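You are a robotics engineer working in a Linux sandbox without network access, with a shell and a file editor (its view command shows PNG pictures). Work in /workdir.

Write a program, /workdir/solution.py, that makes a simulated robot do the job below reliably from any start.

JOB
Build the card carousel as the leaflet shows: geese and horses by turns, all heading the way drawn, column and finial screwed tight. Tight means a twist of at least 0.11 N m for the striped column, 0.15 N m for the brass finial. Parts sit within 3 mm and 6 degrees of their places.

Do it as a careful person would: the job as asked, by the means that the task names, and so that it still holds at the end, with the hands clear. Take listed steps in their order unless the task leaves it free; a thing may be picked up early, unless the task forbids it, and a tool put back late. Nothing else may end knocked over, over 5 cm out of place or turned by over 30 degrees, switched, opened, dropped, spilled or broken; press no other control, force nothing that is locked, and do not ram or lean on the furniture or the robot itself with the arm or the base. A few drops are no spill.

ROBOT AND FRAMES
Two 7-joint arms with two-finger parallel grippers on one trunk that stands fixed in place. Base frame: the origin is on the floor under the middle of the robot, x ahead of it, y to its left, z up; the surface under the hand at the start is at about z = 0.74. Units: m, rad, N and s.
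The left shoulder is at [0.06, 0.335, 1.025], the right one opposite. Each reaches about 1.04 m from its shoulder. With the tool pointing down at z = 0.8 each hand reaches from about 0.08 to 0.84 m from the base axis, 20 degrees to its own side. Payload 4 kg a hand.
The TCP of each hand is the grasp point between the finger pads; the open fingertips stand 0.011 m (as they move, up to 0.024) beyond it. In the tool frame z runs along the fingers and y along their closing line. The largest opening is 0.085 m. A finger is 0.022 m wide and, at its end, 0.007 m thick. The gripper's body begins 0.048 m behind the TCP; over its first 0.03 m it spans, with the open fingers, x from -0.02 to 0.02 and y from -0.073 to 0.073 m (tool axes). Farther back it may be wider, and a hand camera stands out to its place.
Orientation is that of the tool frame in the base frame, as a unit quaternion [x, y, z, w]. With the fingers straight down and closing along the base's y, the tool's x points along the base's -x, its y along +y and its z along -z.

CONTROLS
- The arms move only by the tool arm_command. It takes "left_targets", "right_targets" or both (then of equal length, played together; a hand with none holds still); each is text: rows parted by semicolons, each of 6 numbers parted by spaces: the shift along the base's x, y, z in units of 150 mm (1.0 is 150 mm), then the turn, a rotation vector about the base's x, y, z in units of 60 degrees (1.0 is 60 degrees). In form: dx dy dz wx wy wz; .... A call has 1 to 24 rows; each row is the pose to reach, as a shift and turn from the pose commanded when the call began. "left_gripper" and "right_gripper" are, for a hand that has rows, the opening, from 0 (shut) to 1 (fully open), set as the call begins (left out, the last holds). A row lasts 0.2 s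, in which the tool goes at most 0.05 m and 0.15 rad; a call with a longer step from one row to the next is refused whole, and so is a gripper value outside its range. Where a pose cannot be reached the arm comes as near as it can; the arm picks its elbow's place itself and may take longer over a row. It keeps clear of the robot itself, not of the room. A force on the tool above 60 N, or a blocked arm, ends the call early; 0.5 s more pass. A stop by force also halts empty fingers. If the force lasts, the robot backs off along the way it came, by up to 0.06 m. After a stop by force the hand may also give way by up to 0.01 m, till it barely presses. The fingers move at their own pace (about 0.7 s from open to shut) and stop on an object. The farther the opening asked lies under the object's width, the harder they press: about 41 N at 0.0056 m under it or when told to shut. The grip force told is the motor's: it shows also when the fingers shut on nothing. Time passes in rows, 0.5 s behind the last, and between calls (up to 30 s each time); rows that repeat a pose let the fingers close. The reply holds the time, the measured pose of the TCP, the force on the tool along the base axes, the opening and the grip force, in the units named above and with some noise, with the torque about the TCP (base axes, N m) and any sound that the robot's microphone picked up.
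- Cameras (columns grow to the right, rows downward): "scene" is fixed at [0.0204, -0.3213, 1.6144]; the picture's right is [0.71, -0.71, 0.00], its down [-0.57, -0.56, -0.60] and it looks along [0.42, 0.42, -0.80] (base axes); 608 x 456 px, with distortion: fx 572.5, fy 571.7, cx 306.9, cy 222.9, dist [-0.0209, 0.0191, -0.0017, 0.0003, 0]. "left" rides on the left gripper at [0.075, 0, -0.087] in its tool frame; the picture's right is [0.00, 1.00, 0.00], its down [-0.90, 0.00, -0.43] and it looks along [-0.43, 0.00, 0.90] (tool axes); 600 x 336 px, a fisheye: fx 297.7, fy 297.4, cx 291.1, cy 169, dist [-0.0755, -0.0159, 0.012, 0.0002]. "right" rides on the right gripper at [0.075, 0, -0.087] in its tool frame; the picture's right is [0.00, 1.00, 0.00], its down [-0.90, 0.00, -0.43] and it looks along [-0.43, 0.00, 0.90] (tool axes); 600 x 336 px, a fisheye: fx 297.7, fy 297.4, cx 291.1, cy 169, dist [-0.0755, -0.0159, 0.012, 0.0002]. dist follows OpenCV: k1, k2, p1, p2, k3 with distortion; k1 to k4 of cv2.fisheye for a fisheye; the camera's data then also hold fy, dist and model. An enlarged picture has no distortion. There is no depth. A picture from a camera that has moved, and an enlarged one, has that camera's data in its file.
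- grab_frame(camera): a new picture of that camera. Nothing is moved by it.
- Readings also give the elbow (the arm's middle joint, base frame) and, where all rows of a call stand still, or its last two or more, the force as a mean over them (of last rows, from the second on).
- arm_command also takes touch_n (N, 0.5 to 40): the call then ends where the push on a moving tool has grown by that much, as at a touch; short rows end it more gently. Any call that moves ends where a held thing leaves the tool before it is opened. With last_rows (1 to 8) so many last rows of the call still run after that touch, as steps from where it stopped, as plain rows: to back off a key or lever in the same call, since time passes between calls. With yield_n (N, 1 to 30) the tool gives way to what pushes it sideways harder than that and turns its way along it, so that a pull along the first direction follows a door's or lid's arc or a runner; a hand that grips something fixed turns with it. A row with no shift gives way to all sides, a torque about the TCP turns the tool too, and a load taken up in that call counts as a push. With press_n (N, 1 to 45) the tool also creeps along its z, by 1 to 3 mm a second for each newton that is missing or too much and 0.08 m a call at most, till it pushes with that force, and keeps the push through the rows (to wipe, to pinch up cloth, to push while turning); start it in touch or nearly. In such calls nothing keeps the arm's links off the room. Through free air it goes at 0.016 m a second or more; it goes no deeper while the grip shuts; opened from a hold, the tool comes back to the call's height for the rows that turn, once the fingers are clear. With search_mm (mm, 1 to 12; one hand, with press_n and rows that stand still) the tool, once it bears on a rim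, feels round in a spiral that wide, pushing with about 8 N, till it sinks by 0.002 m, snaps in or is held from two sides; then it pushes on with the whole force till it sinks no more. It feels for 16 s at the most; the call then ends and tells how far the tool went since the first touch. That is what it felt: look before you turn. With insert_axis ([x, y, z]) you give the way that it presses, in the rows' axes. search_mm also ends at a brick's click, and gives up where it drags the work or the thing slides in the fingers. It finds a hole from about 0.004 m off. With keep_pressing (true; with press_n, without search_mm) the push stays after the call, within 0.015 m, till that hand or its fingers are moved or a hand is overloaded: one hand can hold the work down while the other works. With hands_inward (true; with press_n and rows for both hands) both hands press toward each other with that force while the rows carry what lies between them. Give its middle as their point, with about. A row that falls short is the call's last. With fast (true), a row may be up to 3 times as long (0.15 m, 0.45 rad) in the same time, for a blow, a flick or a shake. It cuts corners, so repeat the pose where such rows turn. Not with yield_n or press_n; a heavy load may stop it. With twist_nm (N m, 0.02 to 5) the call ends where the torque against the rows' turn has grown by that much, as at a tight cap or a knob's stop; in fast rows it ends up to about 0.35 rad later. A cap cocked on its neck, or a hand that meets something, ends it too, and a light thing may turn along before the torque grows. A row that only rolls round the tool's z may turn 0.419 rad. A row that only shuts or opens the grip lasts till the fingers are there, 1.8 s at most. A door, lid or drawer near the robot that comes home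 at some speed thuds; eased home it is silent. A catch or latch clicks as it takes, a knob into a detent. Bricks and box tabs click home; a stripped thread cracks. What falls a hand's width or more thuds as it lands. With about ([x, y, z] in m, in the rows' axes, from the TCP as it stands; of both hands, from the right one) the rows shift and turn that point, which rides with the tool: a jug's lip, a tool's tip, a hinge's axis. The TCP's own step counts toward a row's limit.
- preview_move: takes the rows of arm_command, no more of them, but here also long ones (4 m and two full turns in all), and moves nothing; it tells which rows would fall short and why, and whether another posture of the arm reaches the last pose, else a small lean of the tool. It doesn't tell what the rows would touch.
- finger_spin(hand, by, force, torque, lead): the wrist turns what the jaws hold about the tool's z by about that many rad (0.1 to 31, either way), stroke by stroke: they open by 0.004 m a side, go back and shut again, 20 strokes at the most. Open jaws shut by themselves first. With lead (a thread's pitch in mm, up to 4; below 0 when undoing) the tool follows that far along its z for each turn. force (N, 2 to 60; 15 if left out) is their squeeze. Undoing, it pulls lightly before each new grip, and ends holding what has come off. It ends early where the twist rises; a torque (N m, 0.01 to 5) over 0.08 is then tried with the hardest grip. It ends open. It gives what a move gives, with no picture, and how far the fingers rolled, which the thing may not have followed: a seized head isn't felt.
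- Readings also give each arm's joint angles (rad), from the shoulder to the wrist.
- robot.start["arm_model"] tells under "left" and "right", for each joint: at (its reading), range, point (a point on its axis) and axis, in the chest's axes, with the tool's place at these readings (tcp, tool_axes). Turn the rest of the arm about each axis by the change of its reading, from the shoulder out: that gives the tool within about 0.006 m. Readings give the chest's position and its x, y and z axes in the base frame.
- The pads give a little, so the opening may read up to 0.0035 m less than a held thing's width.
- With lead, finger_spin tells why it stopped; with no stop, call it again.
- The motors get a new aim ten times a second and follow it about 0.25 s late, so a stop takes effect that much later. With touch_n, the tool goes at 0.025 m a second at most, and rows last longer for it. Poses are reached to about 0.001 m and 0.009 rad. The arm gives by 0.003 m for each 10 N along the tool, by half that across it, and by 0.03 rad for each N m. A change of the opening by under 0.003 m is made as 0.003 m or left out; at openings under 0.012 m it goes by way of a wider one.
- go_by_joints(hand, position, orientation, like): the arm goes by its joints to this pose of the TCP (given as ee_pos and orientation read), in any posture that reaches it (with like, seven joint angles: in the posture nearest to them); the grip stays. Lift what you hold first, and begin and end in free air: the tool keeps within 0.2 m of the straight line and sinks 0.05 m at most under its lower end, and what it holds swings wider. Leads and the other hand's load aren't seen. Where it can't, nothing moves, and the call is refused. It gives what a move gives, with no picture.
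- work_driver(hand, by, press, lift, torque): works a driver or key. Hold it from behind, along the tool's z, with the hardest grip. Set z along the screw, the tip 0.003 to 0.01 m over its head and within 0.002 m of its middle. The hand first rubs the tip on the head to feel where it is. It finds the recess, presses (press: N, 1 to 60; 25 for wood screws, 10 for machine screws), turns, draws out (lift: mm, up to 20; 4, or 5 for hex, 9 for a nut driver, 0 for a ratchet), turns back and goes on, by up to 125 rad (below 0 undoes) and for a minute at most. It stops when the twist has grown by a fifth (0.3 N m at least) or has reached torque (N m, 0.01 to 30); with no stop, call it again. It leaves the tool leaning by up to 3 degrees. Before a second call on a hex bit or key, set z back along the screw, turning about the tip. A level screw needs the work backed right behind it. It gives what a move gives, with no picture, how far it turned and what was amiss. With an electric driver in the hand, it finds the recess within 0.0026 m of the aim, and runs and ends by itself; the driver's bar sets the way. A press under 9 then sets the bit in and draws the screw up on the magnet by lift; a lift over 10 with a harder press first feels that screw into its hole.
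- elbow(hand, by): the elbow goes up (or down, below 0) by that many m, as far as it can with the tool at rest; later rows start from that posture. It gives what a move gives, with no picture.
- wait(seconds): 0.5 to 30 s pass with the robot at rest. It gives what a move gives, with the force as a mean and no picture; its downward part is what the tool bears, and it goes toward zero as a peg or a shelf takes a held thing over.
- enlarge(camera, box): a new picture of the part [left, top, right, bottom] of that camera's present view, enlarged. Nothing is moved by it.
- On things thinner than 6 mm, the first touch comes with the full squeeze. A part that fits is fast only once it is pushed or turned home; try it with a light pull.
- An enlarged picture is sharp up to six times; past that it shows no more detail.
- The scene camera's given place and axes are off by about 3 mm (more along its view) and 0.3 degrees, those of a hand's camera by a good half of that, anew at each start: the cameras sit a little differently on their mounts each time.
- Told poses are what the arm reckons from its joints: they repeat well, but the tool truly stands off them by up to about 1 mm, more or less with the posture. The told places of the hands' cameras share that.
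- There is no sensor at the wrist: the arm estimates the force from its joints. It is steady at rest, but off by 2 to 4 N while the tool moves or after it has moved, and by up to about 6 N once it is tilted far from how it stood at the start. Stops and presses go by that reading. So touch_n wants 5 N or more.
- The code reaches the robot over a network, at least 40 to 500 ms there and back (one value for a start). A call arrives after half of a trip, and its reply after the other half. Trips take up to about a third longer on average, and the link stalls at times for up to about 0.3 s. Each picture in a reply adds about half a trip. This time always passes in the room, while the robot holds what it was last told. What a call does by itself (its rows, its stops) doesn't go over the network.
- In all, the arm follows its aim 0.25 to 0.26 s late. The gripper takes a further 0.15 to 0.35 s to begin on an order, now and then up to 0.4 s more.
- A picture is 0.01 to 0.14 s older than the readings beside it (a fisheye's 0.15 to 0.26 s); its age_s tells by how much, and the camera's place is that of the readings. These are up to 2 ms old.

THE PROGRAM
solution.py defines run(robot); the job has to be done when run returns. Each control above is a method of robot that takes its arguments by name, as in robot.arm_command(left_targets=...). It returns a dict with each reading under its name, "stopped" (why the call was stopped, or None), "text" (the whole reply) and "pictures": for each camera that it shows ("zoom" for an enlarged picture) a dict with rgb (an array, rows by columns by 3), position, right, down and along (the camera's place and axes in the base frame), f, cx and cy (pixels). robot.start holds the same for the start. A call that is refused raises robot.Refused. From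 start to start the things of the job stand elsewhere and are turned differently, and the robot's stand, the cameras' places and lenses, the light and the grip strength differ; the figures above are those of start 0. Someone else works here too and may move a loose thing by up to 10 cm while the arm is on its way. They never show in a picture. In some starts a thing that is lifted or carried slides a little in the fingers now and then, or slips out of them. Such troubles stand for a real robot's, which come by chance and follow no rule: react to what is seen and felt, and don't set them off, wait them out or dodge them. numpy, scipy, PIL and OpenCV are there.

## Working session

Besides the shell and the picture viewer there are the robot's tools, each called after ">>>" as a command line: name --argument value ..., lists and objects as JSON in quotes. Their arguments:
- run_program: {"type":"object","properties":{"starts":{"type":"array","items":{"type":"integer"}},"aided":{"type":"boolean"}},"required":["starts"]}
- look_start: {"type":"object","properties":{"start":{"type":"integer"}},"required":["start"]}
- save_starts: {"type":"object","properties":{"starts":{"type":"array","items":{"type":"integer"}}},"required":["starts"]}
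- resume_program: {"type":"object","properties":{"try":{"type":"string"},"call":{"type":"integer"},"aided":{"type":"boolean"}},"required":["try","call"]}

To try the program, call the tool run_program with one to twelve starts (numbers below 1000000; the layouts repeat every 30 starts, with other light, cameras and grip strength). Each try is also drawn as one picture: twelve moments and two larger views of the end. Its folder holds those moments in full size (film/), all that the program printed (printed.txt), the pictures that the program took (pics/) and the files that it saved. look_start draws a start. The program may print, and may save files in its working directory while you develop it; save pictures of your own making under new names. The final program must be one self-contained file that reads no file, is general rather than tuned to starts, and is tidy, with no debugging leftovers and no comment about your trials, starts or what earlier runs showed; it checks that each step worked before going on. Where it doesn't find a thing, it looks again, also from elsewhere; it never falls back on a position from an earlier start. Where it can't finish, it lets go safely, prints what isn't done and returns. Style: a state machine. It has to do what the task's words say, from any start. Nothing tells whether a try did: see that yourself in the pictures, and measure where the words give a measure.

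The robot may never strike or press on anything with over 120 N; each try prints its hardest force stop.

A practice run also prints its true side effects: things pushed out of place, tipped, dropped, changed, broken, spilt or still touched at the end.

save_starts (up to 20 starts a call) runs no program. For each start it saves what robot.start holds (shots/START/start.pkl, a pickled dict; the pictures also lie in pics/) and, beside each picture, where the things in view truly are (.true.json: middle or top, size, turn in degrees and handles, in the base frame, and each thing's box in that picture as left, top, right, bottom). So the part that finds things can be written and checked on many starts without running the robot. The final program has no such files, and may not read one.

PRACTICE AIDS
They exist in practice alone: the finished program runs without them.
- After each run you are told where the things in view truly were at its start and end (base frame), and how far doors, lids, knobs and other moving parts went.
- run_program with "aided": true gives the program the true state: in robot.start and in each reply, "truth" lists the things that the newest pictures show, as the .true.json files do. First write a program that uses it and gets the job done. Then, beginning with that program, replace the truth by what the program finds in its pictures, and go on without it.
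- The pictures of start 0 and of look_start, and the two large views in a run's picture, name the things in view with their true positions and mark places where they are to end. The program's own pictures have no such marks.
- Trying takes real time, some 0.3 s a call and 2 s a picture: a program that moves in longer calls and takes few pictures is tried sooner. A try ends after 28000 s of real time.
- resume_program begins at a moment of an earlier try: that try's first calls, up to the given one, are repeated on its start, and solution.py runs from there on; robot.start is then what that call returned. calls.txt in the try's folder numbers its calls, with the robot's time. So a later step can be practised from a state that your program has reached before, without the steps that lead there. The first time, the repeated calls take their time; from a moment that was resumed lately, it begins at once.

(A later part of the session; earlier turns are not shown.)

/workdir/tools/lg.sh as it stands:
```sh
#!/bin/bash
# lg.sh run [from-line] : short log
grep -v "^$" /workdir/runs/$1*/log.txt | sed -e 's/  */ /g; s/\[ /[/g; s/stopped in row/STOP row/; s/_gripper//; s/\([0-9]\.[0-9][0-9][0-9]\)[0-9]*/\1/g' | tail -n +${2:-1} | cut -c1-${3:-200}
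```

```bash
cd /workdir; tools/lg.sh 044 | grep -v "preview <" | grep -v "glance foot" | grep -v " mat \[" | cut -c1-175 | grep -v "{'left': 1.0}\|{'right': 1.0}" | head -90
```

```text
[569 0s] == SURVEY goose 4 t=773 previews 0
[587 34s] == FIND goose 4 t=801 previews 18
[587 34s] truth [('dec', 786, 0), ('goo', 824, 0)]
[593 51s] f001_goose_examine sup 0.24 p [492.6 156.2 750.4] loc [7.2 6.9 0. ] rot [0. 0. 8.] TRUE d[-12. 5. -32.] tilt 111 yaw -168.0 (est lean 0.0 yaw -52)
[593 53s] f002_goose_examine sup 0.24 p [496. 157.2 750.4] loc [-8.1 -10.4 0. ] rot [0. 0. -31.1] TRUE d[-15. 4. -32.] tilt 111 yaw -168.0 (est lean 0.0 yaw 89)
[593 54s] f003_goose_examine sup 0.23 p [493.3 150.9 750.4] loc [10.3 -8.1 0. ] rot [0. 0. 24.6] TRUE d[-12. 10. -32.] tilt 111 yaw -168.0 (est lean 0.0 yaw 25)
[593 56s] f004_goose_examine sup 0.25 p [486.1 144.7 750.4] loc [10.8 9.9 0. ] rot [0. 0. -11.6] TRUE d[-5. 16. -32.] tilt 111 yaw -168.0 (est lean 0.0 yaw -132)
[593 57s] f005_goose_examine sup 0.22 p [488.4 148.3 750.4] loc [-6.6 -10.1 0. ] rot [0. 0. -10.8] TRUE d[-7. 13. -32.] tilt 111 yaw -168.0 (est lean 0.0 yaw 49)
[593 59s] f006_goose_examine sup 0.25 p [492.8 155.4 750.4] loc [-9.8 3.6 0. ] rot [0. 0. -28.4] TRUE d[-12. 6. -32.] tilt 111 yaw -168.0 (est lean 0.0 yaw -208)
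[593 62s] f007_goose_examine sup 0.26 p [465.4 173.7 745.9] loc [-21.5 -7.9 -4.5] rot [-18.8 19.5 -8.6] TRUE d[-6. -5. -22.] tilt 111 yaw -168.0 (est lean 27.1 yaw -65)
[593 63s] f008_goose_fit_freely sup 0.25 p [462.5 177.6 748.1] loc [-5. -1.6 0.1] rot [-5. 8.1 -5.6] TRUE d[-8. -4. -20.] tilt 111 yaw -168.0 (est lean 36.1 yaw -69)
[593 64s] !! TROUBLE the goose is not in sight
[593 64s] == RECOVER goose 4 t=818 previews 23
[594 75s] == SURVEY goose 4 t=835 previews 23
[611 102s] TRUTH [([0.465, 0.019, 0.824], -48.0, 0), ([0.619, -0.175, 0.749], -99.0, 99), ([0.481, 0.161, 0.769], -168.0, 111)]
[611 106s] == FIND goose 4 t=862 previews 40
[611 106s] truth [('dec', 786, 0), ('goo', 824, 0)]
[615 121s] f009_goose_examine sup 0.87 p [570.1 -166.5 756. ] loc [0.8 -10. -3.1] rot [-8.5 -0.8 -0.8] TRUE d[-0. -0. 0.] tilt 99 yaw -99.0 (est lean 98.5 yaw 86)
[615 122s] f010_goose_fit_freely sup 0.87 p [570.1 -166.5 756. ] loc [0. -0. -0.] rot [0. 0. -0.] TRUE d[-0. -0. 0.] tilt 99 yaw -99.0 (est lean 98.5 yaw 86)
[615 122s] == PICK goose 4 t=875 previews 44
[615 125s] plan 4.54 w7 o15 right z [-0.15, 0.01, -0.99] x [-0.98, 0.16, 0.15]
[616 126s] r {'right': 0.176} p [623.2 -211.8 853.2] F [0.3 0.6 -0.2] Tz 0.03 w 14.4 g 0 
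[619 135s] f011_goose_last_look sup 0.84 p [570. -167. 756.] loc [0.5 -0. 0.1] rot [0. -0.2 -0. ] TRUE d[-0. -0. 0.] tilt 99 yaw -99.0 (est lean 98.5 yaw 86)
[621 137s] r {'touch_n': 10} p [659.3 -180.8 765.7] F [1.5 2.5 -0.3] Tz 0.26 w 14.4 g 0 
[622 140s] r {'right': 0.0} p [659.3 -180.8 765.8] F [1.5 2.4 -0.3] Tz 0.27 w 6.8 g 21 
[623 145s] == MOUNT goose 4 t=897 previews 47
[627 163s] f012_goose_locate_carousel sup 0.23 p [502.5 53. 773. ] loc [4.7 -1.6 0. ] rot [0. 0. -28.] 
[627 163s] !! TROUBLE the carousel is not where it was seen
[627 163s] == RECOVER goose 4 t=905 previews 50
[628 177s] == SURVEY goose 4 t=909 previews 50
[646 233s] TRUTH [([0.465, 0.019, 0.824], -48.0, 0), ([0.619, -0.175, 0.749], -99.0, 99), ([0.481, 0.161, 0.769], -168.0, 111), ([0.619, -0.175, 0.775], -99.0, 99), ([0.619, -
[646 235s] == MOUNT goose 4 t=941 previews 67
[651 274s] f013_goose_locate_carousel sup 0.23 p [505.7 53.6 773. ] loc [-0.9 0.1 0. ] rot [0. 0. -28.5] 
[651 274s] !! TROUBLE the carousel is not where it was seen
[651 274s] == RECOVER goose 4 t=961 previews 74
[652 283s] == SURVEY goose 4 t=965 previews 74
[671 332s] TRUTH [([0.465, 0.019, 0.824], -48.0, 0), ([0.417, -0.553, 1.028], 100.0, 90), ([0.481, 0.161, 0.769], -168.0, 111), ([0.368, -0.033, 0.853], -116.0, 46), ([0.395, 
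[671 334s] == MOUNT goose 4 t=996 previews 92
[676 353s] f014_goose_locate_carousel sup 0.22 p [503.1 53. 773. ] loc [4.3 -1.1 0. ] rot [0. 0. -26.6] 
[676 353s] !! TROUBLE the carousel is not where it was seen
[676 353s] == RECOVER goose 4 t=1014 previews 97
[677 360s] == SURVEY goose 4 t=1018 previews 97
[678 364s] r {} p [377. -401.2 1018.9] F [0. 0. 0.2] Tz 0.13 w 0.0 g 18 STOP row 20 (right hand): the held thing left the tool; the commanded pose is now th ['heard: thud'] 
[678 364s] !! TROUBLE the right arm did not get through: STOP row 20 (right hand): the held thing left the tool; the commanded pose is now the measured one
[678 364s] == RECOVER goose 4 t=1023 previews 98
[678 364s] == SURVEY goose 4 t=1023 previews 98
[697 381s] TRUTH [([0.465, 0.019, 0.824], -48.0, 0), ([0.416, -0.553, 1.028], 100.0, 91), ([0.481, 0.161, 0.769], -168.0, 111), ([0.392, -0.002, 0.848], -109.0, 14), ([0.393, 
[697 385s] == FIND goose 4 t=1051 previews 116
[697 385s] truth [('dec', 786, 0)]
[701 393s] f015_goose_examine sup 0.76 p [457.3 -304.2 756.7] loc [9. -10.7 0.8] rot [-8.6 -6.7 -8.4] TRUE d[0. 0. 0.] tilt 99 yaw 137.0 (est lean 99.1 yaw -2)
[701 395s] f016_goose_fit_freely sup 0.76 p [457.3 -304.2 756.7] loc [-0. 0. 0.] rot [0. -0. -0.] TRUE d[0. 0. 0.] tilt 99 yaw 137.0 (est lean 99.1 yaw -2)
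[701 395s] == PICK goose 4 t=1063 previews 120
[701 397s] plan 3.54 w22 o30 right z [0.01, 0.21, -0.98] x [0.68, 0.71, 0.16]
[702 398s] r {'right': 0.352} p [427.3 -345.5 907.5] F [0.7 3.1 -1.2] Tz 0.12 w 30.4 g 0 
[705 401s] f017_goose_last_look sup 0.77 p [457.6 -304.2 756.7] loc [-0.2 -0. -0.2] rot [-0. 0.1 0. ] TRUE d[0. 0. 0.] tilt 99 yaw 137.0 (est lean 99.1 yaw -3)
[707 402s] r {'touch_n': 10} p [449.4 -317.2 777.3] F [0.1 1.6 0.1] Tz 0.20 w 30.4 g 0 
[708 403s] r {'right': 0.0} p [449.4 -317.2 777.3] F [0.1 1.6 0.2] Tz 0.20 w 22.0 g 21 
[709 406s] r {} p [448.8 -316.9 801.9] F [0.9 -0.1 -1.9] Tz 0.12 w 0.0 g 15 STOP row 7 (right hand): the held thing left the tool; the commanded pose is now the 
[709 406s] !! TROUBLE the right hand was stopped on its way up: STOP row 7 (right hand): the held thing left the tool; the commanded pose is now the measured one
[709 406s] == RECOVER goose 4 t=1080 previews 123
[710 406s] r {'right': 0.141} p [448.7 -316.9 802. ] F [0.9 -0.2 -2. ] Tz 0.13 w 12.0 g 0 
[711 407s] == SURVEY goose 4 t=1084 previews 123
[730 424s] TRUTH [([0.465, 0.019, 0.824], -48.0, 0), ([0.423, -0.34, 0.749], 137.0, 99), ([0.481, 0.161, 0.769], -168.0, 111), ([0.422, -0.341, 0.749], 137.0, 98), ([0.423, -0
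[730 428s] == FIND goose 4 t=1112 previews 141
[730 428s] truth [('dec', 786, 0)]
[734 436s] f018_goose_examine sup 0.39 p [462.9 -305.8 775.2] loc [-6.9 -4.7 9.4] rot [-17.3 -2.9 -16.2] TRUE d[-3. 1. -10.] tilt 90 yaw 135.0 (est lean 107.5 yaw -5)
[734 438s] f019_goose_examine sup 0.29 p [462.8 -307.3 780.5] loc [7.9 10. 10.4] rot [25. 4. -24.8] TRUE d[-4. -0. -9.] tilt 90 yaw 135.0 (est lean 115.1 yaw -183)
[734 439s] f020_goose_fit_freely sup 0.39 p [460.2 -302.1 759.2] loc [0.1 16. 4.5] rot [10.9 -0.7 7.5] TRUE d[-1. 1. -3.] tilt 90 yaw 135.0 (est lean 97.0 yaw 3)
[738 449s] f021_goose_examine sup 0.19 p [447.2 -354.6 717.5] loc [-8.2 -28.5 -2.8] rot [-24.9 7.7 -34.9] TRUE d[21. 7. 15.] tilt 90 yaw 135.0 (est lean 69.2 yaw -170)
[738 452s] f022_goose_examine sup 0.16 p [449.5 -358.3 738.1] loc [6. 7.9 -6.6] rot [10.6 -12.3 -34.3] TRUE d[22. 9. 6.] tilt 90 yaw 135.0 (est lean 83.7 yaw -7)
[738 453s] f023_goose_fit_freely sup 0.19 p [451.3 -351.7 723.1] loc [-6.9 2.7 -1. ] rot [3.3 8. -4.4] TRUE d[20. 7. 16.] tilt 90 yaw 135.0 (est lean 77.0 yaw -177)
[745 465s] f024_goose_examine sup 0.23 p [423.9 -338.5 748.4] loc [5.1 -2.4 -4.8] rot [4.5 -10.4 -2. ] TRUE d[-33. -36. -2.] tilt 90 yaw 135.0 (est lean 85.7 yaw -69)
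[745 467s] f025_goose_examine sup 0.25 p [423.7 -338.5 748. ] loc [-5. 2. -5.] rot [-4.9 10.3 2.4] TRUE d[-33. -36. -2.] tilt 90 yaw 135.0 (est lean 84.9 yaw -199)
[745 468s] f026_goose_fit_freely sup 0.26 p [423.6 -338.5 748.1] loc [0. 0. -0.] rot [-0. -0. -0.4] TRUE d[-33. -36. -3.] tilt 90 yaw 135.0 (est lean 84.9 yaw -204)
[750 478s] f027_goose_examine sup 0.11 p [421.7 -329. 750.4] loc [-9.9 10. 0. ] rot [0. 0. -5.4] TRUE d[1. -7. -51.] tilt 90 yaw 135.0 (est lean 0.0 yaw -235)
[750 479s] f028_goose_examine sup 0.13 p [437.6 -316.4 750.4] loc [10.4 10.3 0. ] rot [0. 0. 30.4] TRUE d[-15. -20. -51.] tilt 90 yaw 135.0 (est lean 0.0 yaw -20)
[750 480s] f029_goose_examine sup 0.12 p [417.5 -326.3 750.4] loc [7.4 10.2 0. ] rot [0. 0. 9.8] TRUE d[6. -10. -51.] tilt 90 yaw 135.0 (est lean 0.0 yaw -160)
[750 481s] f030_goose_examine sup 0.11 p [420.8 -326. 750.4] loc [-11.1 -1.7 0. ] rot [0. 0. -30.9] TRUE d[2. -10. -51.] tilt 90 yaw 135.0 (est lean 0.0 yaw 39)
[750 482s] f031_goose_examine sup 0.12 p [423.4 -325.2 750.4] loc [9.5 3.9 0. ] rot [0. 0. -26.4] TRUE d[-0. -11. -51.] tilt 90 yaw 135.0 (est lean 0.0 yaw -136)
[750 483s] f032_goose_examine sup 0.12 p [419.6 -326.4 750.4] loc [-5.4 -10.6 0. ] rot [0. 0. 17.4] TRUE d[3. -10. -51.] tilt 90 yaw 135.0 (est lean 0.0 yaw 27)
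[750 486s] f033_goose_examine sup 0.26 p [422.2 -334.7 756.7] loc [-14.5 13.3 6.3] rot [15.4 6.7 32.2] TRUE d[-2. -16. -55.] tilt 90 yaw 135.0 (est lean 16.6 yaw -198)
[750 487s] f034_goose_fit_freely sup 0.19 p [419.3 -334.2 758.1] loc [2.8 0.8 1.4] rot [1.1 -4.4 6.3] TRUE d[-3. -16. -56.] tilt 90 yaw 135.0 (est lean 17.9 yaw -191)
[756 501s] f035_goose_examine sup 0.15 p [453.6 -283.7 750.4] loc [4.5 -5. 0. ] rot [0. 0. -30.1] TRUE d[-31. -52. -51.] tilt 90 yaw 135.0 (est lean 0.0 yaw 30)
[756 502s] f036_goose_examine sup 0.11 p [446.1 -286.5 750.4] loc [1.8 0. 0. ] rot [0. 0. -16.2] TRUE d[-23. -49. -51.] tilt 90 yaw 135.0 (est lean 0.0 yaw -136)
[756 503s] f037_goose_examine sup 0.10 p [438.2 -284.3 750.4] loc [5. 7.3 0. ] rot [0. 0. 31.8] TRUE d[-15. -52. -51.] tilt 90 yaw 135.0 (est lean 0.0 yaw -208)
[756 504s] f038_goose_examine sup 0.14 p [453.7 -283.8 750.4] loc [6.7 1.2 0. ] rot [0. 0. 28.4] TRUE d[-31. -52. -51.] tilt 90 yaw 135.0 (est lean 0.0 yaw 28)
[756 505s] f039_goose_examine sup 0.08 p [438.3 -284.4 750.4] loc [8.7 -0.6 0. ] rot [0. 0. -29.7] TRUE d[-15. -52. -51.] tilt 90 yaw 135.0 (est lean 0.0 yaw -210)
[756 506s] f040_goose_examine sup 0.09 p [435.9 -283.9 750.4] loc [-6.5 -9.1 0. ] rot [0. 0. -1.5] TRUE d[-13. -52. -51.] tilt 90 yaw 135.0 (est lean 0.0 yaw -61)
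[756 509s] f041_goose_examine sup 0.27 p [439.6 -296.5 742.2] loc [-13.7 0.7 -8.2] rot [15.2 16.7 30.8] TRUE d[-33. -50. -39.] tilt 90 yaw 135.0 (est lean 22.3 yaw 89)
[756 510s] f042_goose_fit_freely sup 0.36 p [440.3 -299. 737.5] loc [-1.5 -2.2 -4.6] rot [0.2 -1.3 0.1] TRUE d[-34. -46. -34.] tilt 90 yaw 135.0 (est lean 21.8 yaw 89)
```

```bash
cd /workdir && ls && wc -l src/*.py && ls runs | tail -15
```

```text
out
pics
runs
shots
solution.py
src
start0
tools
   195 src/00_head.py
   263 src/10_vision.py
   130 src/15_survey.py
   120 src/20_shapes.py
   232 src/25_kinds.py
   229 src/30_hand.py
   258 src/35_room.py
   222 src/40_plan.py
   185 src/45_eyes.py
   371 src/50_job.py
  2205 total
037_start48
038_start43
038_start44
038_start45
038_start48
039_start44
040_start44
041_start44
042_start44
043_start49
043_start50
043_start51
043_start52
043_start53
044_start52
```

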